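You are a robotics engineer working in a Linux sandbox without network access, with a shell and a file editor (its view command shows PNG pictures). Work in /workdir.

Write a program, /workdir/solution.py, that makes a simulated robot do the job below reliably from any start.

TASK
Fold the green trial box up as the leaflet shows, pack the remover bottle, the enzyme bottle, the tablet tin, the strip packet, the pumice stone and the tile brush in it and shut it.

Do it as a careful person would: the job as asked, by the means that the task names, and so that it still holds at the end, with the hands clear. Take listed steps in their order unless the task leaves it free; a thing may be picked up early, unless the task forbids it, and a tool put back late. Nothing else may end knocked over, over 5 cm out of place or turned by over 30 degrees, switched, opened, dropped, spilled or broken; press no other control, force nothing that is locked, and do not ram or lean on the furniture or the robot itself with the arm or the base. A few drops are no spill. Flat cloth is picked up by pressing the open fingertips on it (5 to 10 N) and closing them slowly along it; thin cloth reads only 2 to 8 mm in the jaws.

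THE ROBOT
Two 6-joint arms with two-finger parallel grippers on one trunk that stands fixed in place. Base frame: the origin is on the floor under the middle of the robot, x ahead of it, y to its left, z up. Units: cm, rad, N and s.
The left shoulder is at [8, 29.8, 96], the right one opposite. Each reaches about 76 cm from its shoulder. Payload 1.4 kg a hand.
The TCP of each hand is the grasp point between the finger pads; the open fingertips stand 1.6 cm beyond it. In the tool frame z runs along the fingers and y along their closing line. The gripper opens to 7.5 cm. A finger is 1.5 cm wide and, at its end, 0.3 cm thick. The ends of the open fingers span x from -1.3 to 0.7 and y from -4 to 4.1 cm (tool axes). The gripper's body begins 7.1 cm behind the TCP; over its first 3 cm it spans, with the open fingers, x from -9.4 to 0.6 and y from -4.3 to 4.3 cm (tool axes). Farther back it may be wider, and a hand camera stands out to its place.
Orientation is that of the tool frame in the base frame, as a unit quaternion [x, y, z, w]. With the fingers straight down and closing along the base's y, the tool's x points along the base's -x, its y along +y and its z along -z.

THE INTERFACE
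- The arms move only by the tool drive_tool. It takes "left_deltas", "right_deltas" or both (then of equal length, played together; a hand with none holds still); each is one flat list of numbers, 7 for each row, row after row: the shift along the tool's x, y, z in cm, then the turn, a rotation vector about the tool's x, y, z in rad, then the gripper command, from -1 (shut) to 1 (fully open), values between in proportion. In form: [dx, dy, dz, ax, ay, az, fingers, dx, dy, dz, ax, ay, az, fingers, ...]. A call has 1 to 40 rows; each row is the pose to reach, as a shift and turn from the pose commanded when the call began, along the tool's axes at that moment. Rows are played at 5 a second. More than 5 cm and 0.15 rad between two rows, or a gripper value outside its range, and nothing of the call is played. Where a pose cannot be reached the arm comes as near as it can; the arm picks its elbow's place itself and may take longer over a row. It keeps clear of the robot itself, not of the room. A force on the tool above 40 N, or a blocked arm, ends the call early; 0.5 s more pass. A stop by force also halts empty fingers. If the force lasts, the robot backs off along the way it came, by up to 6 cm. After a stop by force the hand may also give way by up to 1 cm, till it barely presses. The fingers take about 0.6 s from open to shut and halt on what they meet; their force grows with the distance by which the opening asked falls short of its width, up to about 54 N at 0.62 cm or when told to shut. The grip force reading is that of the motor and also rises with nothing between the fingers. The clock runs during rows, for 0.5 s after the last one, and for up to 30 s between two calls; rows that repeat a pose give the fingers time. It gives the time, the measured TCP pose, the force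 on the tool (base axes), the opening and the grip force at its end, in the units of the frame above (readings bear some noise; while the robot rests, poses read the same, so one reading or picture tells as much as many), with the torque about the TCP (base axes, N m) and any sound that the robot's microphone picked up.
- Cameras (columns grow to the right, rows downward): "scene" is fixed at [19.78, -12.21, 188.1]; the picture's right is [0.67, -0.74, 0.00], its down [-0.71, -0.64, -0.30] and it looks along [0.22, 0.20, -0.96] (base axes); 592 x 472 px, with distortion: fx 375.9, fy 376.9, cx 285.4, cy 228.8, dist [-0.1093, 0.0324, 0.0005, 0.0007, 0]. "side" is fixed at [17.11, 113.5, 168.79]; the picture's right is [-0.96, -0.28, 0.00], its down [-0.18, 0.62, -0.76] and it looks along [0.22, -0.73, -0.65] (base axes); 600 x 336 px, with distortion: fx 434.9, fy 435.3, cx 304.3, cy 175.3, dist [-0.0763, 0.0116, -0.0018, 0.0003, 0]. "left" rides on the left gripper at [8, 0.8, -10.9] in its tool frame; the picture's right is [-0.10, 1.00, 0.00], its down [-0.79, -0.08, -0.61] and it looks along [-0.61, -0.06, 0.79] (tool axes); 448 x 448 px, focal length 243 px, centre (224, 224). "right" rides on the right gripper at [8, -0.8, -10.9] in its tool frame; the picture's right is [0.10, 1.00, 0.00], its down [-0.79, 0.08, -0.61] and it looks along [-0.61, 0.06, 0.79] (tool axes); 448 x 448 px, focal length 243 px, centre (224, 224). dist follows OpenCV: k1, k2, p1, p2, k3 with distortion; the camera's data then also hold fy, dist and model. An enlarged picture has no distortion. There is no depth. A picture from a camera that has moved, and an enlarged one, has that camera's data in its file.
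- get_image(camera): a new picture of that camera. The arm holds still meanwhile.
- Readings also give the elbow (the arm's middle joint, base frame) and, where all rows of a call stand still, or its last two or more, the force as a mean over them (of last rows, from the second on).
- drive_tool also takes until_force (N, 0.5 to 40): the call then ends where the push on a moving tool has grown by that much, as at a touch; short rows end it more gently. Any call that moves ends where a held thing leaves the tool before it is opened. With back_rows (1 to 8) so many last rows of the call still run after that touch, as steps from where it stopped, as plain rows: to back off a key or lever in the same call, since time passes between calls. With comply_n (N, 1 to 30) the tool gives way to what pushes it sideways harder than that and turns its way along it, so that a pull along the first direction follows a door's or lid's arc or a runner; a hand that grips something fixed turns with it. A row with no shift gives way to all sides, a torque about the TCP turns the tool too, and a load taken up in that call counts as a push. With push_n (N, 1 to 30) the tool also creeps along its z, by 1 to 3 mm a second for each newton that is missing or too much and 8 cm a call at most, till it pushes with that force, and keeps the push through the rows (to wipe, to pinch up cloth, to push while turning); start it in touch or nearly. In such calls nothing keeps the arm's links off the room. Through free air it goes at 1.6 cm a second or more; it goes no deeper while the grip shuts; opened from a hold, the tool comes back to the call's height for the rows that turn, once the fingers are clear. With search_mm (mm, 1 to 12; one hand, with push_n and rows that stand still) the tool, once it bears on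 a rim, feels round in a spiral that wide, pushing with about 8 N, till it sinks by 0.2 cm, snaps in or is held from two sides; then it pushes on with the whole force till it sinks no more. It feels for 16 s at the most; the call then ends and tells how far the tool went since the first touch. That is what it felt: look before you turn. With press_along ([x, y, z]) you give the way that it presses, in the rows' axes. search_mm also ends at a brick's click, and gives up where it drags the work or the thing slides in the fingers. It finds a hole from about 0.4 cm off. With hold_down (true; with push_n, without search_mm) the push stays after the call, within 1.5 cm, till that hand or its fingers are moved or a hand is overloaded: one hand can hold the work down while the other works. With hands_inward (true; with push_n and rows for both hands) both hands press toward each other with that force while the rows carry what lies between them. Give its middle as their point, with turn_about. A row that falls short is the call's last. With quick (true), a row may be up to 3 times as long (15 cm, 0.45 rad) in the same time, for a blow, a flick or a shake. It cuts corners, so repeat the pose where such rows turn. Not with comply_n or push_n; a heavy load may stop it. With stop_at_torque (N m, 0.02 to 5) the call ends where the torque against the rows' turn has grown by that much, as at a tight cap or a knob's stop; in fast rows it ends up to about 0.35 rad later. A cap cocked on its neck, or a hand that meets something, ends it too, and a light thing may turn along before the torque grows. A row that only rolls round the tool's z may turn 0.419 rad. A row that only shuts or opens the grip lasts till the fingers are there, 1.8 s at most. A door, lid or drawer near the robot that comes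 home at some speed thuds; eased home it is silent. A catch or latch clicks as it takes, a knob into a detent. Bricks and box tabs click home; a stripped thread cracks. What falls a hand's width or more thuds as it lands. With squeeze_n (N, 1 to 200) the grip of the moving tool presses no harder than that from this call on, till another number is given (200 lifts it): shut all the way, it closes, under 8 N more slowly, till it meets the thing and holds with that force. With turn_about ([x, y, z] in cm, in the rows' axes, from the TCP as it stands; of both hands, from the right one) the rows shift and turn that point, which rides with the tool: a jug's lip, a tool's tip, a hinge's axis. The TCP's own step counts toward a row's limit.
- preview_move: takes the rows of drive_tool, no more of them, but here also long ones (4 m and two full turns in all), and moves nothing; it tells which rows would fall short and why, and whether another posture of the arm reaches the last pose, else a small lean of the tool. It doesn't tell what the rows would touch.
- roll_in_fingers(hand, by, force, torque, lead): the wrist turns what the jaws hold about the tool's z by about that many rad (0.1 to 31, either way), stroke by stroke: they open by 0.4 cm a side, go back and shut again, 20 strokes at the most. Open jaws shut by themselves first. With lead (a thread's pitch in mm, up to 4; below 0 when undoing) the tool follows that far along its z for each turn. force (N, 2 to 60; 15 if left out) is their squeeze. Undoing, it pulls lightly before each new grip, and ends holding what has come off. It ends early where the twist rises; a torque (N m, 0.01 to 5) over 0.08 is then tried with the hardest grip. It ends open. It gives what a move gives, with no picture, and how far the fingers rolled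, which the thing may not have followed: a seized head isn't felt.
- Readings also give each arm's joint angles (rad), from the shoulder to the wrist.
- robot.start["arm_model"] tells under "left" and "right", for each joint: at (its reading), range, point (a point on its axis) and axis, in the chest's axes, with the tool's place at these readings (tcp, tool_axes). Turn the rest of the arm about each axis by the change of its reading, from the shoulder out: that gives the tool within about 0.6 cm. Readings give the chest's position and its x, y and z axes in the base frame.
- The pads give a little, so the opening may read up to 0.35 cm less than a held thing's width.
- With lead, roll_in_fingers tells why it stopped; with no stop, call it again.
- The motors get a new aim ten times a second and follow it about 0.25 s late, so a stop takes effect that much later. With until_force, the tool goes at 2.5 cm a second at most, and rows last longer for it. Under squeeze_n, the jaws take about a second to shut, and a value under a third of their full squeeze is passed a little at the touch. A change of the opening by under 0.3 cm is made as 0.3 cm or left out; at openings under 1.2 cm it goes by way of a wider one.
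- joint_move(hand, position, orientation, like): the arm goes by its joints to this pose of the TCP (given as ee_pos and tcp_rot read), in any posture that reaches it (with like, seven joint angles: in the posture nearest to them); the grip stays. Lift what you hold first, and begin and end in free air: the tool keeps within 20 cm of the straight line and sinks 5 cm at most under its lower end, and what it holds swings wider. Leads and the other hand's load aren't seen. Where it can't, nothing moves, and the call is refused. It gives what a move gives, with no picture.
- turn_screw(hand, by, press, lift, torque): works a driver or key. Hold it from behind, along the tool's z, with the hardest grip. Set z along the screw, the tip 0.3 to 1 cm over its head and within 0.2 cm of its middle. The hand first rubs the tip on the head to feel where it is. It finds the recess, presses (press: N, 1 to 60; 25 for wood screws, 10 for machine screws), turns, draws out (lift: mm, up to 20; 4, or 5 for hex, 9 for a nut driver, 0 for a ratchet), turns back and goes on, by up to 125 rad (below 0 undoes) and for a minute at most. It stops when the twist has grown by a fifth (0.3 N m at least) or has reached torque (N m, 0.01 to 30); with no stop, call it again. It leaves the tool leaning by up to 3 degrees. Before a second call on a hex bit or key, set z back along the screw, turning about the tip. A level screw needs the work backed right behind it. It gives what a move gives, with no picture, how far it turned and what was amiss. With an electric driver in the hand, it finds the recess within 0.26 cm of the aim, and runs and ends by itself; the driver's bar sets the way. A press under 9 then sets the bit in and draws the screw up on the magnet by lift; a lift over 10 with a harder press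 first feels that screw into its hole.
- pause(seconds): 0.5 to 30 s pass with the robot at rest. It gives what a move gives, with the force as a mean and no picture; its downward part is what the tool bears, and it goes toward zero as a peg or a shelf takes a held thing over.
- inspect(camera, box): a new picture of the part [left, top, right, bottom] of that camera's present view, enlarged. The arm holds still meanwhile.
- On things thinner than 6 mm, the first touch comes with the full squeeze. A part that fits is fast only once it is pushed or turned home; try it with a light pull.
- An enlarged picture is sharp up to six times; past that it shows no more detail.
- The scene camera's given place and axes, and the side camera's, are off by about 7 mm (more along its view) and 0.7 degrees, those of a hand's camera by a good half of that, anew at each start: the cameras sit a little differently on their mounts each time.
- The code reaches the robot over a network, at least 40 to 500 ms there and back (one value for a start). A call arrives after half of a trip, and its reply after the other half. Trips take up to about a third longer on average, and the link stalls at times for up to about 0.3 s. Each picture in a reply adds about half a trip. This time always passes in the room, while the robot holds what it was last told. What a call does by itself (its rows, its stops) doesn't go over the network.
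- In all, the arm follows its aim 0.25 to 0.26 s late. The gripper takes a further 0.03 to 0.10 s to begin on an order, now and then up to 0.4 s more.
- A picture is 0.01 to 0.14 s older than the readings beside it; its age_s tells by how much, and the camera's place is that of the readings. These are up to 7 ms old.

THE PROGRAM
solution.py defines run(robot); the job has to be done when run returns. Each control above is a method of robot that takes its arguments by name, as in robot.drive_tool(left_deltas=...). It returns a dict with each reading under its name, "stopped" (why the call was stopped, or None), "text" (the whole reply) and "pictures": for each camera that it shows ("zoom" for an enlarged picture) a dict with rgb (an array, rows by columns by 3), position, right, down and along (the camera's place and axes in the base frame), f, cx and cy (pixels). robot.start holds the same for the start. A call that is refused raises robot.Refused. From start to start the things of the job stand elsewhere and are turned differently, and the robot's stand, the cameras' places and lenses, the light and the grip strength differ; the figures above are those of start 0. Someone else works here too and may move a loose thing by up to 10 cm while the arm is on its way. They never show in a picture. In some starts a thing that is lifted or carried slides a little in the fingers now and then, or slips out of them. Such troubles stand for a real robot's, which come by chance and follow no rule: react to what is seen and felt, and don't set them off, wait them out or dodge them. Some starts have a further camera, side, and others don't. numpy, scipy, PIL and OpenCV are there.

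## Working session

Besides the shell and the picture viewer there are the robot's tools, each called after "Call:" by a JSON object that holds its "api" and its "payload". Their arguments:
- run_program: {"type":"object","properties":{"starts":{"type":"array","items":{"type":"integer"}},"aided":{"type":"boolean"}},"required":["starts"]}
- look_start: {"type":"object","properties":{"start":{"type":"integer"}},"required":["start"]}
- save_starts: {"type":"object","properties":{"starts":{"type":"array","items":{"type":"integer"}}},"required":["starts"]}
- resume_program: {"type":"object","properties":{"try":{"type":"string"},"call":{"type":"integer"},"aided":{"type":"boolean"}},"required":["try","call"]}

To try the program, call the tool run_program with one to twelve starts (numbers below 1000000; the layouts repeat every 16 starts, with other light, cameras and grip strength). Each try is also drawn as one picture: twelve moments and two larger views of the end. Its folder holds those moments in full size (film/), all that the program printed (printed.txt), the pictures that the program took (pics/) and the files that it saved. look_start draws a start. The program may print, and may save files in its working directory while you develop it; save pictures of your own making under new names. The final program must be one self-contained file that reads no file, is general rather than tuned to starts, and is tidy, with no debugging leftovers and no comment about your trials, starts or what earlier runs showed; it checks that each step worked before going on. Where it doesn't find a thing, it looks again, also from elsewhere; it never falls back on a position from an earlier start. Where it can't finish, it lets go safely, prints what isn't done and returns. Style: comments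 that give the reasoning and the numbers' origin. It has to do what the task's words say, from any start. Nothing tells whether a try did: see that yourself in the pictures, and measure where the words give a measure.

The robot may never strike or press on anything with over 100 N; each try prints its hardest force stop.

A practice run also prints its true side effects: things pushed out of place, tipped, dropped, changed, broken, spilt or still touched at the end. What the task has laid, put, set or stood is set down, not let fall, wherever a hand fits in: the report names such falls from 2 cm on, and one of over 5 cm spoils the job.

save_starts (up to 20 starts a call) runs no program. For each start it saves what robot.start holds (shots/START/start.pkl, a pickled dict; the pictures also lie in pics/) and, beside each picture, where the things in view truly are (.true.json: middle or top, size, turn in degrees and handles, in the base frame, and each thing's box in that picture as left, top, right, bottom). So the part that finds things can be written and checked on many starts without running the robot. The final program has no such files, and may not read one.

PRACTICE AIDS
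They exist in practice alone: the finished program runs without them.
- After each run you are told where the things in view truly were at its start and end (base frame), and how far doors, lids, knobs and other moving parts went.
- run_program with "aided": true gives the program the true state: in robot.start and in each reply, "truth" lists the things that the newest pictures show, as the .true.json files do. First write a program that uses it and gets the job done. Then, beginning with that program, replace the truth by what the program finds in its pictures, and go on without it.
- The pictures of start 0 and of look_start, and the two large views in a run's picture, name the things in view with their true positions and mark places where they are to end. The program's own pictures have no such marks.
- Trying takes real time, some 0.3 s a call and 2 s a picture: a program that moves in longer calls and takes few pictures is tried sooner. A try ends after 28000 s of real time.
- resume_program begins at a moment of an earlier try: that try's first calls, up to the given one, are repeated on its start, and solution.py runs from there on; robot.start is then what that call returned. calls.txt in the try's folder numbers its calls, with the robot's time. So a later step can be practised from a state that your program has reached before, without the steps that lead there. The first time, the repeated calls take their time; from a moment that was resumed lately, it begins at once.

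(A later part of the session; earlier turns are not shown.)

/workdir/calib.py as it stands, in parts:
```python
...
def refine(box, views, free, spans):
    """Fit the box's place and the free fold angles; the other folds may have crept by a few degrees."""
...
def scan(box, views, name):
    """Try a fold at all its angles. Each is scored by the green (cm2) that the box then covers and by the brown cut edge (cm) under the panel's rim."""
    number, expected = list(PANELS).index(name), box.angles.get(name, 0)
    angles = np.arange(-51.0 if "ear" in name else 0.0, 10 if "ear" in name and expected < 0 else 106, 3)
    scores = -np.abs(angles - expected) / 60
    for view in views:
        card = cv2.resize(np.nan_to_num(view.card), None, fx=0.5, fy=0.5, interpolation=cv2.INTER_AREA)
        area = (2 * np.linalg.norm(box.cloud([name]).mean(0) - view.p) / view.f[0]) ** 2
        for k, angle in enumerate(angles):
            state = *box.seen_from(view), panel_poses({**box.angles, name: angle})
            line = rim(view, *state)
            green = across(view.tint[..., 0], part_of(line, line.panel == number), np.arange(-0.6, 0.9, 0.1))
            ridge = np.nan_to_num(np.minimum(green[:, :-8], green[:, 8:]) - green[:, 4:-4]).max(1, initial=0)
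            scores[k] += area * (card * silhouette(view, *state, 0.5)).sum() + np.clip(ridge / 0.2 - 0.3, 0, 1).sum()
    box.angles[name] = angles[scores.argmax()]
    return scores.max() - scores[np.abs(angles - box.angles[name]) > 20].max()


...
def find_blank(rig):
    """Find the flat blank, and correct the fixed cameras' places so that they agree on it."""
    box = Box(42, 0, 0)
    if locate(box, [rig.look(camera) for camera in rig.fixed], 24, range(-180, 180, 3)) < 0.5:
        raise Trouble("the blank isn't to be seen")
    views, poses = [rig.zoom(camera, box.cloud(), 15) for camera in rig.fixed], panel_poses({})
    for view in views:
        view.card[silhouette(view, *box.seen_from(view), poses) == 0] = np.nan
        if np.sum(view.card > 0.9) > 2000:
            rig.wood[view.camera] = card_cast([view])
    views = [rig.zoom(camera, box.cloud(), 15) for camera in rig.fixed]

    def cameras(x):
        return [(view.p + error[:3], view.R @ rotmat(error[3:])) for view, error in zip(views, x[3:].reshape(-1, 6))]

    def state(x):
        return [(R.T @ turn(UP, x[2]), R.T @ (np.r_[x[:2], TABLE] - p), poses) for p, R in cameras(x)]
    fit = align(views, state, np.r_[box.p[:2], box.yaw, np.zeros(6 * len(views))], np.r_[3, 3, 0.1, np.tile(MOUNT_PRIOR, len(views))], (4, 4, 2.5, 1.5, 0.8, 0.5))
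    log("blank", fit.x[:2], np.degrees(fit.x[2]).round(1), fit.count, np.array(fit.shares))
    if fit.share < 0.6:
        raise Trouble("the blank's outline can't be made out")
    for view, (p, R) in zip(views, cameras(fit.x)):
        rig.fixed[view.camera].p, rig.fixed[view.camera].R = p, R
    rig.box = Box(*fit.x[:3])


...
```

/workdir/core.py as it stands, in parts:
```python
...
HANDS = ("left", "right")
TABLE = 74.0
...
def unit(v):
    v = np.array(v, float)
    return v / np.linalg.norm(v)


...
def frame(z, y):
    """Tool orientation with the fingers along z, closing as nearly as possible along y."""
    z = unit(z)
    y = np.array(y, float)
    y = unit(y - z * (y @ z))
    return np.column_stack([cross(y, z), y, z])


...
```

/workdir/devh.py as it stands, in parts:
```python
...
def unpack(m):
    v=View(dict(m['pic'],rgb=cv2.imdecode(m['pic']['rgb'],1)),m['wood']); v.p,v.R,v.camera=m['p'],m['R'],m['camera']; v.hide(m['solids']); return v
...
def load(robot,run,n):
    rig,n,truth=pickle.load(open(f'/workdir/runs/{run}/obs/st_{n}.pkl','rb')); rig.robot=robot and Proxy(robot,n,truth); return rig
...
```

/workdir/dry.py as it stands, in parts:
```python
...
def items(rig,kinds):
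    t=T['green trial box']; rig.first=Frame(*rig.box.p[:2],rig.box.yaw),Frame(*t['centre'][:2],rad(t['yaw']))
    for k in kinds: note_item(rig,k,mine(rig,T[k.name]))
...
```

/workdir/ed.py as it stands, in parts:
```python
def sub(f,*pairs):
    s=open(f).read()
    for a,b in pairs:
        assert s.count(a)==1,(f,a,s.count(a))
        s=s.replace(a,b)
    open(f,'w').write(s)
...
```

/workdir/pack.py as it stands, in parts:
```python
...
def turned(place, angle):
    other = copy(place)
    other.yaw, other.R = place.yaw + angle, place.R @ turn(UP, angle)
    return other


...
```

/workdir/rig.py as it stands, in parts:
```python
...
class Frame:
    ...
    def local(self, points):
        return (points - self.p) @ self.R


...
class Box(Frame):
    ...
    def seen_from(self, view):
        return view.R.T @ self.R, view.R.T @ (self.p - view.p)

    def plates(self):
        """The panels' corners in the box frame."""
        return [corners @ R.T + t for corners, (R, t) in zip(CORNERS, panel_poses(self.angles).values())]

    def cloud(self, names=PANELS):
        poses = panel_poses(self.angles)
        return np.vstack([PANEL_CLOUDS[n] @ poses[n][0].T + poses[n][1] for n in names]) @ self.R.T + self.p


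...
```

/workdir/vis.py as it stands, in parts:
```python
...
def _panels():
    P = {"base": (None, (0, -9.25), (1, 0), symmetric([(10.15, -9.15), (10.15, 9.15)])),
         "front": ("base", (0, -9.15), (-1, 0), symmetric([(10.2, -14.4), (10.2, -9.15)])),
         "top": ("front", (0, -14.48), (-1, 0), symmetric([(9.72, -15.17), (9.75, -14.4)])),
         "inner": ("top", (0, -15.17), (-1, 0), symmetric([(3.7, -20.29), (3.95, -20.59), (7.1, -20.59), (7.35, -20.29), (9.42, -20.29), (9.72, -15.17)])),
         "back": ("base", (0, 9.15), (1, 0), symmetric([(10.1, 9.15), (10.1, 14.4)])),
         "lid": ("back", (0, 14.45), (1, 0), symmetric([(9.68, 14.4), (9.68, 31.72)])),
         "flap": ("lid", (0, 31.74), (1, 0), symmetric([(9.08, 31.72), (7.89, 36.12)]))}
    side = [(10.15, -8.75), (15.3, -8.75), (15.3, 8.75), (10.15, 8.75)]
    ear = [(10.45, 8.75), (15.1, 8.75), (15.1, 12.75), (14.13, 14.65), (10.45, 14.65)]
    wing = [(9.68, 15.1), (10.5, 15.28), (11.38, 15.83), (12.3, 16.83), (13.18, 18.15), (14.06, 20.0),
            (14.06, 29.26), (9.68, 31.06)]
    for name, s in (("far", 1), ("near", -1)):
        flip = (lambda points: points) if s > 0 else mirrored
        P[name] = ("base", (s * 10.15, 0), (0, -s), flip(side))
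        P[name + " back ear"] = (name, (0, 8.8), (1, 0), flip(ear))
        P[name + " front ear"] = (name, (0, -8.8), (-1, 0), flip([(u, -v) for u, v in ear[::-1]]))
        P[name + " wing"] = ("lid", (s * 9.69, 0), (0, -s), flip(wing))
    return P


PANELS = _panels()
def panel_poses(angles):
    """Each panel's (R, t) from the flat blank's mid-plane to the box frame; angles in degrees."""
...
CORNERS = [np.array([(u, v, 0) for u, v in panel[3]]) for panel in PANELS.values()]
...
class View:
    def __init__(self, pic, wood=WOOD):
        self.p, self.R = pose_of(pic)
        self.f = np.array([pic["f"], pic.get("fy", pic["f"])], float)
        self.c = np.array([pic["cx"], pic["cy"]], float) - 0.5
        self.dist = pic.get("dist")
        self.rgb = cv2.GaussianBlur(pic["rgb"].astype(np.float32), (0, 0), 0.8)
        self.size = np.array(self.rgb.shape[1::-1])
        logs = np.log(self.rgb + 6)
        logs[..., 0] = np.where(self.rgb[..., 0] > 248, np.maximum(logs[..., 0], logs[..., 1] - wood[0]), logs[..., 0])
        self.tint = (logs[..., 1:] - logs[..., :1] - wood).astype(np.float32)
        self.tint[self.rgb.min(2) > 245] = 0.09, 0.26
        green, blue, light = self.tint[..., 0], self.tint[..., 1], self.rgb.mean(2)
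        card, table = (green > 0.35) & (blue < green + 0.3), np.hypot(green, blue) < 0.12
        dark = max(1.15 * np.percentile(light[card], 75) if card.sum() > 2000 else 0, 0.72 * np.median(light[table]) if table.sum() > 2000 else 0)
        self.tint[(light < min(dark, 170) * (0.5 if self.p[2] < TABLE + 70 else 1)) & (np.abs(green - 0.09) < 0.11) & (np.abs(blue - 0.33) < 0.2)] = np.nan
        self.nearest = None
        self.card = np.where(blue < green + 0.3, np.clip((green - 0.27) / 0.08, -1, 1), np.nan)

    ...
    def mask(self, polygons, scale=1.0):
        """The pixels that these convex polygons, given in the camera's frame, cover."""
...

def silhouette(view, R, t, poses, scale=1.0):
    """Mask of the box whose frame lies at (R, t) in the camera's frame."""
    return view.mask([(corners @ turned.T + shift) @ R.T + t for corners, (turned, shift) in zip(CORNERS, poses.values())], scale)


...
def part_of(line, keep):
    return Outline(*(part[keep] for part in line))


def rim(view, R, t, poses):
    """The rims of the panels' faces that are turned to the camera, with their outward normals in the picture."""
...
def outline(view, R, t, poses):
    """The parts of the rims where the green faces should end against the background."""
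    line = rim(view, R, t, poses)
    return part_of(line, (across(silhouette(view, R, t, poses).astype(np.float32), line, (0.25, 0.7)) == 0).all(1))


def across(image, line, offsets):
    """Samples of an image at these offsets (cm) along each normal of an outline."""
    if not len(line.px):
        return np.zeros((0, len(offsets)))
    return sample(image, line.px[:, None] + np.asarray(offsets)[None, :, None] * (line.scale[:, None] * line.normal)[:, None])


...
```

```bash
cd /workdir; for s in 0 1 2 3 4 5 6 7 8 10 11 13; do echo "== $s"; grep -E "^  pried|pried:|rest:|engaged|^STEP fold the (far|near|front) @" runs/062_start$s/log.txt | sed -E 's/ (f|n)(BE|FE)=-?[0-9]+//g; s/  +/ /g' | cut -c1-70 | paste -sd'|' | cut -c1-1500; done
```

```text
== 0
STEP fold the near @91 t236 13:52| pried 115 -1.45 [-0.22 0.27 -0.47]| [101] pried: far=0 front=0 near=2| [103] rest: far=0 front=0 near=2| engaged 106 [1.3 1.15 4.51] [-0.14 0.54 -0.74]|STEP fold the near @110 t298 13:54| pried 43 -0.01 [-6.35 3.81 -1.56]| [120] pried: far=0 front=0 near=41| [122] rest: far=0 front=0 near=18| engaged 56 [-2.34 0.07 3.4 ] [-3.26 2.03 -2.79]|STEP fold the far @147 t392 13:59|STEP fold the far @158 t435 14:00| engaged 56 [ 1.99 -0.05 2.9 ] [ 2.82 -0.13 -0.51]|STEP fold the far @174 t468 14:01| pried 124 2.26 [ 2.76 -0.55 -0.44]| [183] pried: far=7 front=0 near=90| pried 44 0.42 [ 8.15 1.17 -0.32]| [187] pried: far=47 front=0 near=90| [189] rest: far=23 front=0 near=90| engaged 40 [2.92 0.17 2.47] [ 6.72 -0.12 -1.62]|STEP fold the front @271 t731 14:11| pried 38 1.34 [-0.01 -0.21 -0.76]| [279] pried: far=91 front=0| [281] rest: far=91 front=0|STEP fold the front @288 t777 14:12| pried 40 1.49 [ 0.46 0.33 -0.96]| [296] pried: far=91 front=1| [298] rest: far=91 front=1|STEP fold the front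 @306 t827 14:14| pried 32 0.05 [ 0.12 -4.52 -0.61]| [314] pried: far=91 front=24 inner=9 top=10| [316] rest: far=91 front=8
== 1
STEP fold the near @108 t282 13:55| pried 110 -1.55 [-0.27 -0.26 -0.03]| [119] pried: far=0 front=0 near=4| [121] rest: far=0 front=0 near=4| engaged 107 [ 1.61 -1.28 5.22] [ 0.07 0.05 -0.56]|STEP fold the near @128 t340 13:57| pried 45 0.13 [-5.05 -5.07 -0.54]| [138] pried: far=0 front=0 near=47| [140] rest: far=0 front=0 near=21| engaged 62 [-1.85 -0.09 3.47] [-3.12 -1.25 -4.36]|STEP fold the far @166 t430 14:01| pried 118 2.15 [ 3.15 -0.69 -0.5 ]| [175] pried: far=2 front=0 near=90| pried 40 0.17 [ 9.4 1.41 -0.49]| [179] pried: far=40 front=0 near=90| [181] rest: far=18 front=0 near=90| engaged 34 [3.26 0.37 2.2 ] [ 7.63 0.71 -2.15]|STEP fold the front @277 t703 14:11| pried 40 1.79 [ 0.18 0.01 -1.29]| [283] pried: front=1 near=91| pried 42 1.87 [-0.1 0.01 -0.91]| [287] pried: front=1 near=91| pried 42 1.86 [ 0.02 -0.22 -0.84]| [291] pried: front=1 near=91|STEP fold the front @297 t759 14:13| pried 41 1.74 [-0.2 -0.08 -0.82]| [305] pried: far=87 front=0| pried 32 0.05 [ 0.3 -4.49 -0.49]| [309] pried: far=87 front=22 inner=11 top=12| [311] rest: far=87 front=7
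== 2
STEP fold the far @97 t273 13:52| pried 114 1.88 [ 1.83 0.56 -0.63]| [105] pried: far=9 front=-0 near=0| pried 65 1.15 [6.77 0.47 0.46]| [109] pried: far=68 front=-0 near=0| pried 86 3.77 [ 6.63 1.45 -6.34]| [113] pried: back=4 far=63 front=-0 near=0|STEP fold the far @119 t352 13:56| pried 83 3.99 [ 5.12 -0.13 -7.01]| [127] pried: far=64 front=0 near=0| pried 103 4.05 [ 4.8 -0.2 -7.04]| [133] pried: far=63 front=0 near=0| pried 126 3.93 [ 4.28 0.33 -6.3 ]| [137] pried: far=62 front=0 near=0|STEP fold the far @143 t433 13:59| pried 75 3.66 [ 4.13 0.24 -5.98]| [151] pried: far=64 front=0 near=0| pried 91 3.8 [ 4.25 0.4 -6.79]| [157] pried: far=64 front=1 near=0| pried 110 3.83 [ 4.97 0.7 -7. ]| [163] pried: far=63 front=1 near=0|STEP fold the far @170 t518 14:03| pried 68 3.04 [ 3.84 0.36 -5.44]| [178] pried: far=65 front=1 near=0| pried 83 3.3 [ 3.71 0.78 -5.88]| [184] pried: far=65 front=1 near=0| pried 89 3.29 [ 4.48 0.8 -6.23]| [190] pried: far=65 front=0 near=0|STEP fold the far @196 t603 14:06
== 3
STEP fold the far @87 t202 13:52| pried 109 2.38 [ 1.75 -1.13 -1. ]| [95] pried: far=6 front=0 near=0| pried 40 0.1 [ 7.01 2.85 -1.19]| [99] pried: far=39 front=0 near=0| [101] rest: far=17 front=0 near=0| engaged 37 [3.45 0.06 2.56] [ 5.8 1.56 -2.58]|STEP fold the near @129 t291 13:56| pried 112 -1.79 [ 0.51 0.6 -0.11]| [139] pried: far=88 front=0 near=7| [141] rest: far=88 front=0 near=7| engaged 31 [-4.44 -0.06 2.71] [-5.72 -2.34 -3.42]|STEP fold the front @232 t536 14:06| pried 41 1.72 [ 0.08 -0.17 -0.9 ]| [238] pried: far=89 front=1| pried 40 1.54 [ 0.12 0.13 -0.68]| [242] pried: far=89 front=2| [244] rest: far=89 front=2|STEP fold the front @252 t584 14:08| pried 33 0.71 [ 0.21 -2.31 -1.97]| [260] pried: far=89 front=27 inner=9 top=10| [262] rest: far=89 front=10
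== 4
STEP fold the far @101 t238 13:51| pried 114 2.23 [ 2.13 1.49 -0.52]| [109] pried: far=5 front=-0 near=0| pried 44 0.3 [ 8.73 0.47 -0.76]| [113] pried: far=43 front=-0 near=0| [115] rest: far=20 front=-0 near=0| engaged 44 [ 2.8 -0.37 2.66] [ 6.86 1.34 -2.13]|STEP fold the near @144 t341 13:56| pried 97 -0.27 [-0.25 0.18 -1.18]| [154] pried: far=86 front=0 near=0| [156] rest: far=86 front=0 near=0| engaged 92 [0.21 1.85 4.87] [-0.14 0.03 -1.18]|STEP fold the near @162 t399 13:58| pried 97 -0.44 [ 0.07 -0.18 -1.37]| [172] pried: far=86 front=0 near=0| [174] rest: far=86 front=0 near=0| engaged 91 [0.09 1.61 4.84] [-0.09 0.12 -1.05]|STEP fold the near @180 t456 14:00| pried 97 -0.42 [-0.27 0.15 -1.11]| [190] pried: far=85 front=0 near=0| [192] rest: far=85 front=0 near=0| engaged 91 [0.09 1.63 4.82] [-0.35 0.01 -1.08]|STEP fold the near @198 t514 14:03| pried 97 -0.31 [-0.22 -0.01 -1.46]| [208] pried: far=85 front=0 near=0| [210] rest: far=85 front=0 near=0| engaged 92 [0.15 1.68 4.81] [-0.52 0.44 -1.23]|STEP fold the near @216 t571 14:05
== 5
STEP fold the near @91 t216 13:50| pried 10 0.56 [-9.6 0.3 -2.7]| [101] pried: far=0 front=-0 near=7| pried 147 -1.61 [0.9 0.2 0.4]| [108] pried: far=0 front=0 near=0| [110] rest: far=0 front=0 near=0| engaged 147 [5.18 2.05 3.39] [ 0.83 1.03 -1.19]|STEP fold the near @118 t279 13:52| pried 99 0.11 [-0.01 -0.59 -0.72]| [126] pried: far=0 front=0 near=0| [128] rest: far=0 front=0 near=0| engaged 86 [-0.29 0.94 4.31] [-0.01 0.04 -1.14]|STEP fold the near @137 t328 13:54| pried 103 -0.93 [-0.22 -0.54 -0.79]| [145] pried: far=0 front=0 near=0| [147] rest: far=0 front=0 near=0| engaged 91 [0.11 1.04 4.78] [ 0.05 -0.16 -1.28]|STEP fold the near @154 t380 13:56| pried 104 -1.05 [ 0.03 -0.69 -0.78]| [162] pried: far=0 front=0 near=0| [164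] rest: far=0 front=0 near=0| engaged 92 [0.17 1.05 4.85] [-0.54 0.24 -0.98]|STEP fold the near @171 t431 13:58| pried 104 -0.99 [ 0.11 -0.3 -0.87]| [179] pried: far=0 front=0 near=1| [181] rest: far=0 front=0 near=1| engaged 91 [0.12 1.1 4.8 ] [-0.38 -0.13 -1.07]
== 6

== 7
STEP fold the far @110 t271 13:53| pried 123 1.86 [ 1.44 0.04 -0.94]| [118] pried: far=2 front=0 near=0| pried 40 0.04 [ 7.52 3.49 -1.09]| [124] pried: far=39 front=0 near=0| [126] rest: far=17 front=0 near=0| engaged 40 [3.29 0.23 2.78] [ 6.18 2.09 -2.18]|STEP fold the near @152 t375 13:57| pried 117 -2.44 [ 0.29 0.17 -0.58]| [162] pried: far=86 front=0 near=3| [164] rest: far=86 front=0 near=3| engaged 107 [ 1.63 -0.08 5.19] [-0.27 0.37 -1.1 ]|STEP fold the near @170 t432 13:59| pried 39 0.07 [-6.64 -2.87 -2.42]| [180] pried: far=86 front=0 near=38| [182] rest: far=86 front=0 near=16| engaged 49 [-2.68 -0.11 3.12] [-3.99 -0.81 -3.56]|STEP fold the front @270 t687 14:08| pried 32 -0.01 [ 0.31 -4.33 -0.67]| [276] pried: far=87 front=22 inner=10 top=11| [278] rest: far=87 front=7
== 8
STEP fold the near @90 t198 13:51| pried 111 -2.48 [-0.74 0.61 -0.22]| [98] pried: far=0 front=0 near=0| [100] rest: far=0 front=0 near=0| engaged 105 [ 1.37 -0.22 5.12] [-0.43 0.36 -1.16]|STEP fold the near @107 t247 13:53| pried 111 -2.51 [-0.26 0.11 -0.65]| [117] pried: far=0 front=0 near=1| [119] rest: far=0 front=0 near=1| engaged 104 [ 1.31 -0.23 5.16] [-0.3 0.22 -1.24]|STEP fold the near @126 t303 13:56| pried 112 -2.58 [-0.43 0.21 -0.5 ]| [134] pried: far=0 front=0 near=1| [136] rest: far=0 front=0 near=1| engaged 105 [ 1.39 -0.13 5.28] [-0.56 0.42 -1.06]|STEP fold the near @143 t354 13:58|STEP fold the near @160 t403 14:00| pried 71 0.7 [-4.13 -0.8 -4.23]| [170] pried: far=1 front=0 near=71| [172] rest: far=1 front=0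 near=36| engaged 64 [-1.62 -0.21 3.36] [-2.4 -0.56 -4.11]|STEP fold the far @196 t487 14:03| pried 122 2.1 [ 3.15 -0.9 -0.37]| [205] pried: far=0 front=0 near=90| pried 133 1.6 [ 3.43 -0.81 -0.67]| [209] pried: far=4 front=0 near=90| pried 42 0.61 [ 9.13 1.85 -0.92]| [213] pried: far=37 front=0 near=90| [215] rest: far=16 front=0 near=90| engaged 33 [3.12 0.25 2.05] [ 7.51 0.67 -2.66]|STEP fold the front @317 t786 14:13| pried 42 1.78 [-0.09 0.1 -0.82]| [326] pried: far=85 front=-0| pried 41 1.78 [ 0.24 -0.06 -0.91]| [330] pried: far=85 front=0| pried 44 1.82 [ 0. -0.05 -1.02]| [334] pried: far=85 front=0|STEP fold the front @340 t844 14:15| pried 42 1.78 [-0.04 -0.54 -0.91]| [348] pried: front=0 near=91| pried 41 1.78 [ 0.02 -0.36 -1.33]| [352] pried: f
== 10
STEP fold the far @86 t198 13:45| pried 120 2.52 [ 2.32 -0.12 -0.81]| [94] pried: far=8 front=-0 near=0| pried 45 0.3 [ 7.77 -0.81 -0.17]| [98] pried: far=49 front=-0 near=0| [100] rest: far=23 front=-0 near=0| engaged 44 [ 3.04 -0.04 2.91] [ 6.53 -0.01 -1.63]|STEP fold the near @128 t293 13:50| pried 112 -1.76 [-0.45 0.23 -1.6 ]| [139] pried: far=86 front=0 near=0| [141] rest: far=86 front=0 near=0| engaged 107 [1.75 1.24 5.58] [-0.19 0.37 -1.6 ]|STEP fold the near @148 t349 13:53| pried 113 -2.14 [-0.38 0.75 -1.05]| [159] pried: far=86 front=-0 near=0| [161] rest: far=86 front=-0 near=0| engaged 108 [1.97 1.57 6.03] [-0.35 0.12 -1.58]|STEP fold the near @168 t405 13:55| pried 113 -2.48 [ 0.09 0.11 -1.42]| [179] pried: far=86 front=0 near=0| [181] rest: far=86 front=0 near=0| engaged 107 [1.87 1.43 6.22] [-0.59 0.42 -1.05]|STEP fold the near @188 t461 13:57| pried 112 -2.09 [-0.55 0.18 -1.07]| [199] pried: far=86 front=0 near=0| [201] rest: far=86 front=0 near=0| engaged 107 [1.78 1.46 5.85] [-0.42 0.61 -1.32]|STEP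 fold the near @209 t518 14:00| pried 107 -3.68 [-0.28 0.27 -1.04]| [220] pried: far=86 front=0 near=0| [222] rest: far=86 front=0 near=0| engaged 103 [1.74 1.39 7.69] [-0.21 0.19 -1.28]
== 11
STEP fold the near @86 t214 13:51| pried 110 -1.7 [-0.5 -0.01 -0.98]| [98] pried: far=0 front=-0 near=0| [100] rest: far=0 front=-0 near=0| engaged 104 [ 1.39 -0.08 5.39] [-0.26 0.26 -1.28]|STEP fold the near @107 t275 13:53| pried 106 -2.13 [-0.16 0.09 -1. ]| [117] pried: far=0 front=0 near=0| [119] rest: far=0 front=0 near=0| engaged 103 [1.19 0.02 5.34] [-0.33 0.09 -1.19]|STEP fold the near @126 t333 13:56| pried 105 -2.07 [-1.05 -0.09 -1.41]| [136] pried: far=0 front=0 near=0| [138] rest: far=0 front=0 near=0| engaged 103 [ 1.15 -0.11 5.2 ] [-0.83 -0.05 -1.13]|STEP fold the near @145 t390 13:58| pried 106 -2.21 [ 0.77 0.21 -0.37]| [155] pried: far=0 front=0 near=0| [157] rest: far=0 front=0 near=0| engaged 103 [ 1.28 -0.24 5.35] [-0.16 0.16 -1.5 ]|STEP fold the near @164 t448 14:00| pried 106 -2.25 [-1.08 -0.13 -1.52]| [174] pried: far=0 front=0 near=1| [176] rest: far=0 front=0 near=1| engaged 103 [ 1.24 -0.29 5.36] [-0.49 0.17 -1.23]
== 13
STEP fold the near @63 t132 13:48| pried 111 -1.48 [ 0.42 0.19 -0.55]| [73] pried: far=0 front=0 near=8| [75] rest: far=0 front=0 near=7| engaged 104 [1.31 0.84 5.2 ] [-0.43 0.26 -0.62]|STEP fold the near @81 t219 13:51| pried 53 0.45 [-5. 3.84 -0.18]| [91] pried: far=0 front=0 near=55| [93] rest: far=0 front=0 near=26| engaged 62 [-1.77 0.17 3.27] [-2.15 1.39 -5.47]|STEP fold the far @121 t306 13:56| pried 109 2.4 [ 2.7 -0.58 -0.6 ]| [130] pried: far=9 front=0 near=90| pried 51 0.41 [8.68 1.09 0.49]| [134] pried: far=53 front=0 near=90| [136] rest: far=25 front=0 near=90| engaged 47 [2.33 0.21 2.52] [ 6.35 -0.14 -1.84]|STEP fold the front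 @216 t539 14:06| pried 40 1.14 [-0.01 -0.89 -1.04]| [222] pried: far=90 front=2| [224] rest: far=90 front=2|STEP fold the front @231 t578 14:08| pried 32 -0.2 [-0.33 -4.65 -0.77]| [239] pried: far=89 front=22 inner=10 top=11| [241] rest: far=89 front=7
```

View /workdir/v/m.png

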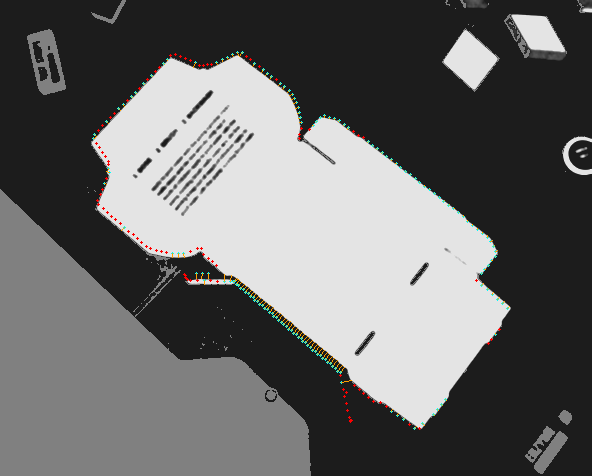

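```bash
cd /workdir; cat /tmp/dbg.py; cat ed.py; cat ov.py; grep -h "VISBAD" runs/062_start*/log.txt | wc -l;  grep -h "\] est" runs/062_start*/log.txt | wc -l
```

```text
import sys,os,glob; os.chdir('/tmp'); sys.path.insert(0,'/workdir')
from devh import *
d=pickle.load(open('/workdir/runs/062_start0/obs/158.pkl','rb')); v=unpack(d['views'][0]); A={**d['angles'],'far':0,'far front ear':0}
b=Box(*d['true'],A)
im=np.nan_to_num(v.card,nan=0)*100+128; im=cv2.cvtColor(im.astype(np.uint8),cv2.COLOR_GRAY2BGR)
line=outline(v,*b.seen_from(v),panel_poses(A)); off=find_edges(v,line,2)
for p,n,s,o in zip(line.px,line.normal,line.scale,off):
    cv2.circle(im,tuple(p.round().astype(int)),1,(255,255,0) if np.isfinite(o) else (0,0,255),-1)
    if np.isfinite(o): cv2.line(im,tuple(p.round().astype(int)),tuple((p+n*s*o).round().astype(int)),(0,160,255))
cv2.imwrite('/workdir/v/m.png',im)
for spans in ((2,),(2,1.2),(2,1.2,1.2,.7,.5)):
    b=Box(*d['true'],A); f=refine(b,[v],(),spans); print(spans,b.p[:2]-d['true'][:2],np.degrees(b.yaw-d['true'][2]).round(2),f.share,np.degrees(f.x[3:]))
def sub(f,*pairs):
    s=open(f).read()
    for a,b in pairs:
        assert s.count(a)==1,(f,a,s.count(a))
        s=s.replace(a,b)
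    open(f,'w').write(s)
def between(f,a,b,new):
    s=open(f).read(); i=s.index(a); j=s.index(b,i) if b else len(s)
    open(f,'w').write(s[:i]+new+s[j:])
"""ov.py RUN_START:N ... : saved observations with the estimate (red) and the truth (cyan)"""
import sys,os; os.chdir('/tmp'); sys.path.insert(0,'/workdir')
from devh import *
ims=[]
for a in sys.argv[1:]:
    run,n=a.split(':'); r,s=run.split('_')
    d=pickle.load(open(f'/workdir/runs/{r}_start{s}/obs/{int(n):03d}.pkl','rb')); b=Box(*d['box'],d['angles'])
    print(a,{short(k):round(x) for k,x in d['angles'].items()},'TRUE',angles(d['truth']))
    for m in d['views']:
        v=unpack(m); im=keep(v,None,b)
        if d['true']:
            t=Box(*d['true'],{**d['angles'],**{k:x['now'] for k,x in d['truth'].items() if 'now' in x}})
            for x in rim(v,*t.seen_from(v),panel_poses(t.angles)).px: cv2.circle(im,tuple(np.round(x).astype(int)),1,(255,255,0),-1)
        k=520/max(im.shape[:2]); im=cv2.resize(im,None,fx=k,fy=k,interpolation=cv2.INTER_AREA); c=np.zeros((520,520,3),np.uint8); c[:im.shape[0],:im.shape[1]]=im[:520,:520]
        cv2.putText(c,a,(3,14),0,.5,(255,255,255)); ims.append(c)
while len(ims)%3: ims.append(0*ims[0])
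cv2.imwrite('/workdir/v/ov.png',np.vstack([np.hstack(ims[i:i+3]) for i in range(0,len(ims),3)]))
74
363
```

```bash
cd /workdir; python3 - <<'E'
import pickle
d=pickle.load(open('runs/062_start0/obs/158.pkl','rb'))
print({k:round(v) for k,v in d['angles'].items()}, {k:round(t['now']) for k,t in d['truth'].items() if 'now' in t})
E
for s in 0 1 2 3 4 5 6 7 8 10 11 13; do grep -h "VISBAD" runs/062_start$s/log.txt | sed -E "s/^ +\[([0-9]+) t[0-9]+\] VISBAD/$s:\1/; s/\] \[[^]]*\] -?[0-9.]+ \{/] {/; s/['\"]//g; s/near /n/g; s/far /f/g; s/back ear/BE/g; s/front ear/FE/g; s/  +/ /g" | cut -c1-170; done | grep -v "\[pose\]" | head -60
```

```text
{'base': 0, 'near': 92, 'near back ear': -38, 'near front ear': -38, 'far': 48, 'far back ear': 0, 'far front ear': 2} {'near wing': 0, 'lid': 0, 'flap': 0, 'inner': 0}
0:138 [nBE, nFE] {near: 92, nBE: -24, nFE: -1} err [ 0.14 -0.15 1.44] TRUE far=0 front=0 near=94 nBE=-38 nFE=-38
0:174 [fBE] {far: 0, fBE: -9, fFE: 0} err [ 0.03 -0.06 1.1 ] TRUE far=0 front=0 near=90 nFE=-38
1:365 [fwing] {fwing: 99} err [0.25 0.69 0.42] TRUE far=90 fFE=90 fwing=84 flap=-7 front=90 inner=92 nFE=90 top=88
1:386 [flap] {flap: 103} err [ 0.31 -0.23 0.05] TRUE far=90 fFE=90 flap=70 front=90 inner=92 near=89 nFE=90 top=89
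3:159 [nBE] {near: 91, nBE: 3, nFE: -31} err [ 0.07 -0.21 -0.15] TRUE far=88 fBE=-17 front=0 near=93 nBE=-36 nFE=-34
3:212 [nFE] {nFE: 96} err [ 0.55 -0.36 0.16] TRUE fBE=86 front=-0 nBE=84 nFE=84
3:336 [flap] {flap: 107} err [ 0.16 -0.41 -0.1 ] TRUE far=90 fFE=90 flap=69 front=90 inner=99 near=89 nFE=90 top=82
4:135 [fBE] {far: 81, fBE: 0, fFE: -9} err [-0.19 -0.17 -0.33] TRUE far=86 fBE=-9 fFE=-9 front=0 near=0
7:199 [nBE] {near: 88, nBE: -2, nFE: -19} err [0.25 0.05 0.9 ] TRUE far=86 fBE=-11 front=0 near=88 nBE=-17 nFE=-17
10:119 [fBE] {far: 86, fBE: -1, fFE: -15} err [-0.02 0.02 0.54] TRUE far=86 fBE=-10 fFE=-10 front=0 near=0
10:188 [nFE] {near: -8, nBE: 3, nFE: 10} err [-0.12 -0.01 -0.09] TRUE 
13:112 [nBE] {near: 94, nBE: -30, nFE: -37} err [-0.06 -0.01 0.76] TRUE far=0 front=0 near=95 nBE=-41 nFE=-41
13:264 [front] {front: 99} err [0.12 0.08 0.4 ] TRUE fBE=85 fFE=90 front=90 inner=92 nBE=83 nFE=90 top=88
```

```bash
cd /workdir; cat > /tmp/gz.py <<'E'
import sys,os,glob; os.chdir('/tmp'); sys.path.insert(0,'/workdir')
from devh import *
import vis, calib
old=vis.outline
def make(th):
    def outline(view,R,t,poses):
        line=old(view,R,t,poses)
        if not th: return line
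        plates=[(c@r.T+s)@R.T+t for c,(r,s) in zip(CORNERS,poses.values())]
        graz=[P for P,(r,s) in zip(plates,poses.values()) if abs(R@r[:,2]@unit(P.mean(0)))<th]
        if not graz: return line
        m=cv2.dilate(view.mask(graz),np.ones((5,5))).astype(np.float32)
        return part_of(line,(across(m,line,(-0.3,0))==0).all(1))
    return outline
rows=[]
files=[f for f in sorted(glob.glob('/workdir/runs/062_start*/obs/[0-9][0-9][0-9].pkl'))]
for f in files[int(sys.argv[1])::2]:
    d=pickle.load(open(f,'rb'))
    if len(d['views'])<2 or d['views'][1]['camera'] not in HANDS or max(d['angles'].values(),default=0)<60: continue
    vs=[unpack(m) for m in d['views'][:2]]
    A={**d['angles'],**{k:t['now'] for k,t in d['truth'].items() if 'now' in t and abs(t['now'])>3}}
    out=[]
    for th in (0,0.1,0.16,0.25):
        vis.outline=make(th); B=[]
        for v in vs:
            b=Box(*d['box'],A); fit=refine(b,[v],(),(2,1.2,1.2,.7,.5)); B.append((b,fit))
        out.append([*B[1][0].local(B[0][0].p)[:2],np.degrees(B[0][0].yaw-B[1][0].yaw),B[0][1].share,B[1][1].share,B[0][1].spread[:2].max(),B[1][1].spread[:2].max(),B[1][1].count])
    rows.append((f.split('/')[3][9:]+':'+f[-7:-4],np.array(out),d['angles'].get('back',0)))
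pickle.dump(rows,open(f'/tmp/gz{sys.argv[1]}.pkl','wb'))
E
(time python3 /tmp/gz.py 0) 2>&1 | tail -4 & python3 /tmp/gz.py 1; wait
python3 - <<'E'
import pickle,numpy as np
np.set_printoptions(precision=2,suppress=True,linewidth=200)
rows=pickle.load(open('/tmp/gz0.pkl','rb'))+pickle.load(open('/tmp/gz1.pkl','rb'))
for late in (0,1):
    X=np.array([r[1] for r in rows if (r[2]>10)==late and r[1][0,6]<0.25]); print(len(X))
    for k in range(4): print(k,'rms',np.sqrt((X[:,k,:3]**2).mean(0)),'p95',np.percentile(np.abs(X[:,k,:3]),95,axis=0),'share',X[:,k,3:5].mean(0),np.percentile(X[:,k,3:5],5,axis=0),'spread',np.percentile(X[:,k,5:7],90,axis=0))
E
```

```text
real	0m59.513s
user	0m58.570s
sys	0m0.289s
92
0 rms [0.49 0.37 1.18] p95 [1.   0.49 2.21] share [0.9  0.95] [0.72 0.75] spread [0.19 0.24]
1 rms [0.39 0.27 0.91] p95 [0.95 0.47 1.88] share [0.95 0.97] [0.74 0.83] spread [0.2  0.34]
2 rms [0.34 0.26 0.87] p95 [0.77 0.45 1.82] share [0.96 0.97] [0.79 0.82] spread [0.2  0.39]
3 rms [0.31 0.25 0.74] p95 [0.66 0.42 1.44] share [0.98 0.98] [0.9  0.87] spread [0.22 0.41]
94
0 rms [0.48 0.26 1.04] p95 [0.94 0.54 1.77] share [0.92 0.97] [0.81 0.88] spread [0.27 0.24]
1 rms [0.33 0.39 0.88] p95 [0.87 1.01 1.78] share [0.91 0.97] [0.74 0.89] spread [0.38 0.99]
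2 rms [0.22 0.37 0.81] p95 [0.42 1.01 1.61] share [0.93 0.98] [0.76 0.89] spread [0.42 0.99]
3 rms [0.22 0.22 0.63] p95 [0.43 0.45 1.25] share [0.99 0.98] [0.98 0.89] spread [0.37 0.99]
```

```bash
cd /workdir; python3 - <<'E'
from ed import *
sub('vis.py',('''    line = rim(view, R, t, poses)
    return part_of(line, (across(silhouette(view, R, t, poses).astype(np.float32), line, (0.25, 0.7)) == 0).all(1))
''','''    line, plates = rim(view, R, t, poses), faces(R, t, poses)
    grazed = [plate for plate, (turned, _) in zip(plates, poses.values()) if view.distant and abs(R @ turned[:, 2] @ unit(plate.mean(0))) < 0.25]
    beyond, behind = (across(view.mask(solids).astype(np.float32), line, offsets) for solids, offsets in ((plates, (0.25, 0.7)), (grazed, np.arange(-0.4, 0.25, 0.1))))
    return part_of(line, (beyond == 0).all(1) & (behind == 0).all(1))
'''),
('''def silhouette(view, R, t, poses, scale=1.0):
    """Mask of the box whose frame lies at (R, t) in the camera's frame."""
    return view.mask([(corners @ turned.T + shift) @ R.T + t for corners, (turned, shift) in zip(CORNERS, poses.values())], scale)
''','''def faces(R, t, poses):
    """The panels' corners, for a box whose frame lies at (R, t)."""
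    return [(corners @ turned.T + shift) @ R.T + t for corners, (turned, shift) in zip(CORNERS, poses.values())]
'''),
("        self.dist = pic.get(\"dist\")\n","        self.dist, self.distant = pic.get(\"dist\"), self.p[2] > TABLE + 70\n"),
("(0.5 if self.p[2] < TABLE + 70 else 1)","(1 if self.distant else 0.5)"),
("        return np.zeros((0, len(offsets)))","        return np.zeros((0, len(offsets)))"))
sub('calib.py',("silhouette(view, *state, 0.5)","view.mask(faces(*state), 0.5)"),("silhouette(view, *box.seen_from(view), poses) == 0","view.mask(faces(*box.seen_from(view), poses)) == 0"))
sub('rig.py',("return [corners @ R.T + t for corners, (R, t) in zip(CORNERS, panel_poses(self.angles).values())]","return faces(np.eye(3), np.zeros(3), panel_poses(self.angles))"))
E
grep -n silhouette *.py
cat > /tmp/scn.py <<'E'
import sys,os,glob; os.chdir('/tmp'); sys.path.insert(0,'/workdir')
from devh import *
def curve(box, views, name, angles):
    number=list(PANELS).index(name); G=np.zeros(len(angles)); E=G.copy()
    for view in views:
        card = cv2.resize(np.nan_to_num(view.card), None, fx=0.5, fy=0.5, interpolation=cv2.INTER_AREA)
        area = (2 * np.linalg.norm(box.cloud([name]).mean(0) - view.p) / view.f[0]) ** 2
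        for k, angle in enumerate(angles):
            state = *box.seen_from(view), panel_poses({**box.angles, name: angle})
            line = rim(view, *state)
            green = across(view.tint[..., 0], part_of(line, line.panel == number), np.arange(-0.6, 0.9, 0.1))
            ridge = np.nan_to_num(np.minimum(green[:, :-8], green[:, 8:]) - green[:, 4:-4]).max(1, initial=0)
            G[k]+=area*(card*view.mask(faces(*state),0.5)).sum(); E[k]+=np.clip(ridge/0.2-0.3,0,1).sum()
    return G,E
rows=[]
for s in sorted(glob.glob('/workdir/runs/062_start*'))[int(sys.argv[1])::2]:
    files=sorted(glob.glob(s+'/obs/[0-9][0-9][0-9].pkl')); D=[pickle.load(open(f,'rb')) for f in files]; known={}
    for i,(f,d) in enumerate(zip(files,D)):
        known={**known,**{k:t['now'] for k,t in d['truth'].items() if 'now' in t}}
        names=[(n,'post') for n in d['free']]+([(D[i+1]['free'][0],'pre')] if not d['free'] and i+1<len(D) and D[i+1]['free'] else [])
        if not names: continue
        vs=[unpack(m) for m in d['views']]
        A={**d['angles'],**{k:t['now'] for k,t in d['truth'].items() if 'now' in t and (abs(t['now'])>3 or k in d['angles'])}}
        b=Box(*d['box'],A); refine(b,vs,(),(2,1.2))
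        for n,tag in names:
            angles=np.arange(-51.0 if 'ear' in n else 0,106,3)
            rows.append(dict(id=s.split('start')[1]+':'+f[-7:-4],name=n,tag=tag,true=d['truth'].get(n,{}).get('now'),est=d['angles'].get(n,0),angles=angles,cams=[v.camera for v in vs],curves=curve(b,vs,n,angles)))
pickle.dump(rows,open(f'/tmp/scn{sys.argv[1]}.pkl','wb'))
E
python3 /tmp/scn.py 0 & python3 /tmp/scn.py 1; wait
cat > /tmp/scn2.py <<'E'
import pickle,numpy as np,collections
np.set_printoptions(precision=1,suppress=True,linewidth=250)
rows=pickle.load(open('/tmp/scn0.pkl','rb'))+pickle.load(open('/tmp/scn1.pkl','rb'))
g=collections.defaultdict(list)
for r in rows:
    t=r['true'] if r['true'] is not None else (r['est'] if 'ear' not in r['name'] or r['est']>60 else None)
    if t is None: continue
    S=r['curves'][0]+r['curves'][1]; a=r['angles']; near=np.abs(a-t)<7; far=np.abs(a-t)>20
    kind='ear' if 'ear' in r['name'] and r['name']!='near' else 'side' if r['name'] in('far','near') else r['name'].split()[-1]
    if not near.any(): continue
    key=(kind,r['tag'],'up' if t>15 else 'flat', 'hand' if set(r['cams'])&{'left','right'} else 'fixed')
    g[key].append((S[near].max()-S[far].max(),a[S.argmax()]-t,r['id']+('' if r['true'] is not None else '?')))
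for k in sorted(g):
    v=sorted(g[k]); print(k,len(v),'med %.1f'%np.median([x[0] for x in v]),'errs rms %.0f'%np.sqrt(np.mean([x[1]**2 for x in v if x[0]>0] or [0])),' '.join('%s(%.1f,%+.0f)'%(x[2],x[0],x[1]) for x in v[:4] if x[0]<2.5))
E
python3 /tmp/scn2.py
```

```text
('back', 'post', 'up', 'fixed') 10 med 145.6 errs rms 1 
('back', 'post', 'up', 'hand') 22 med 90.4 errs rms 3 
('back', 'pre', 'flat', 'hand') 6 med 76.2 errs rms 0 
('back', 'pre', 'up', 'hand') 8 med 88.9 errs rms 3 
('ear', 'post', 'flat', 'fixed') 9 med 2.2 errs rms 5 10:148(0.0,+6) 10:188(0.5,+6) 7:170(0.6,+3) 10:168(0.6,+6)
('ear', 'post', 'flat', 'hand') 33 med 6.0 errs rms 6 3:159(-6.6,+38) 0:138(-0.5,+41) 8:235(-0.2,+12) 5:154(0.2,-0)
('ear', 'post', 'up', 'hand') 30 med 8.9 errs rms 4 
('ear', 'pre', 'flat', 'hand') 26 med 11.6 errs rms 2 3:196(-8.2,+113) 13:181(-5.0,+129) 0:236(-3.7,+129) 13:160(-0.3,+15)
('flap', 'post', 'up', 'hand') 6 med 2.2 errs rms 5 3:336(-8.1,+36) 1:386(-1.9,+35) 8:450(1.1,+2)
('front', 'post', 'flat', 'fixed') 6 med 1.4 errs rms 2 8:362?(-2.3,+17) 8:340?(-1.2,+22) 0:288?(-1.1,+22)
('front', 'post', 'flat', 'hand') 1 med 9.2 errs rms 2 
('front', 'post', 'up', 'hand') 12 med 60.7 errs rms 7 
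('front', 'pre', 'flat', 'hand') 13 med 34.8 errs rms 6 
('front', 'pre', 'up', 'hand') 6 med 72.8 errs rms 5 
('lid', 'post', 'up', 'hand') 2 med 14.4 errs rms 8 
('side', 'post', 'flat', 'hand') 1 med 42.6 errs rms 0 
('side', 'post', 'up', 'fixed') 6 med 38.1 errs rms 3 
('side', 'post', 'up', 'hand') 14 med 101.7 errs rms 2 
('side', 'pre', 'flat', 'hand') 44 med 13.6 errs rms 5 13:068(0.6,+15)
('side', 'pre', 'up', 'hand') 3 med 45.2 errs rms 3 
('wing', 'post', 'up', 'hand') 6 med 7.7 errs rms 8 8:429(-0.0,+10) 1:365(0.6,+15)
```

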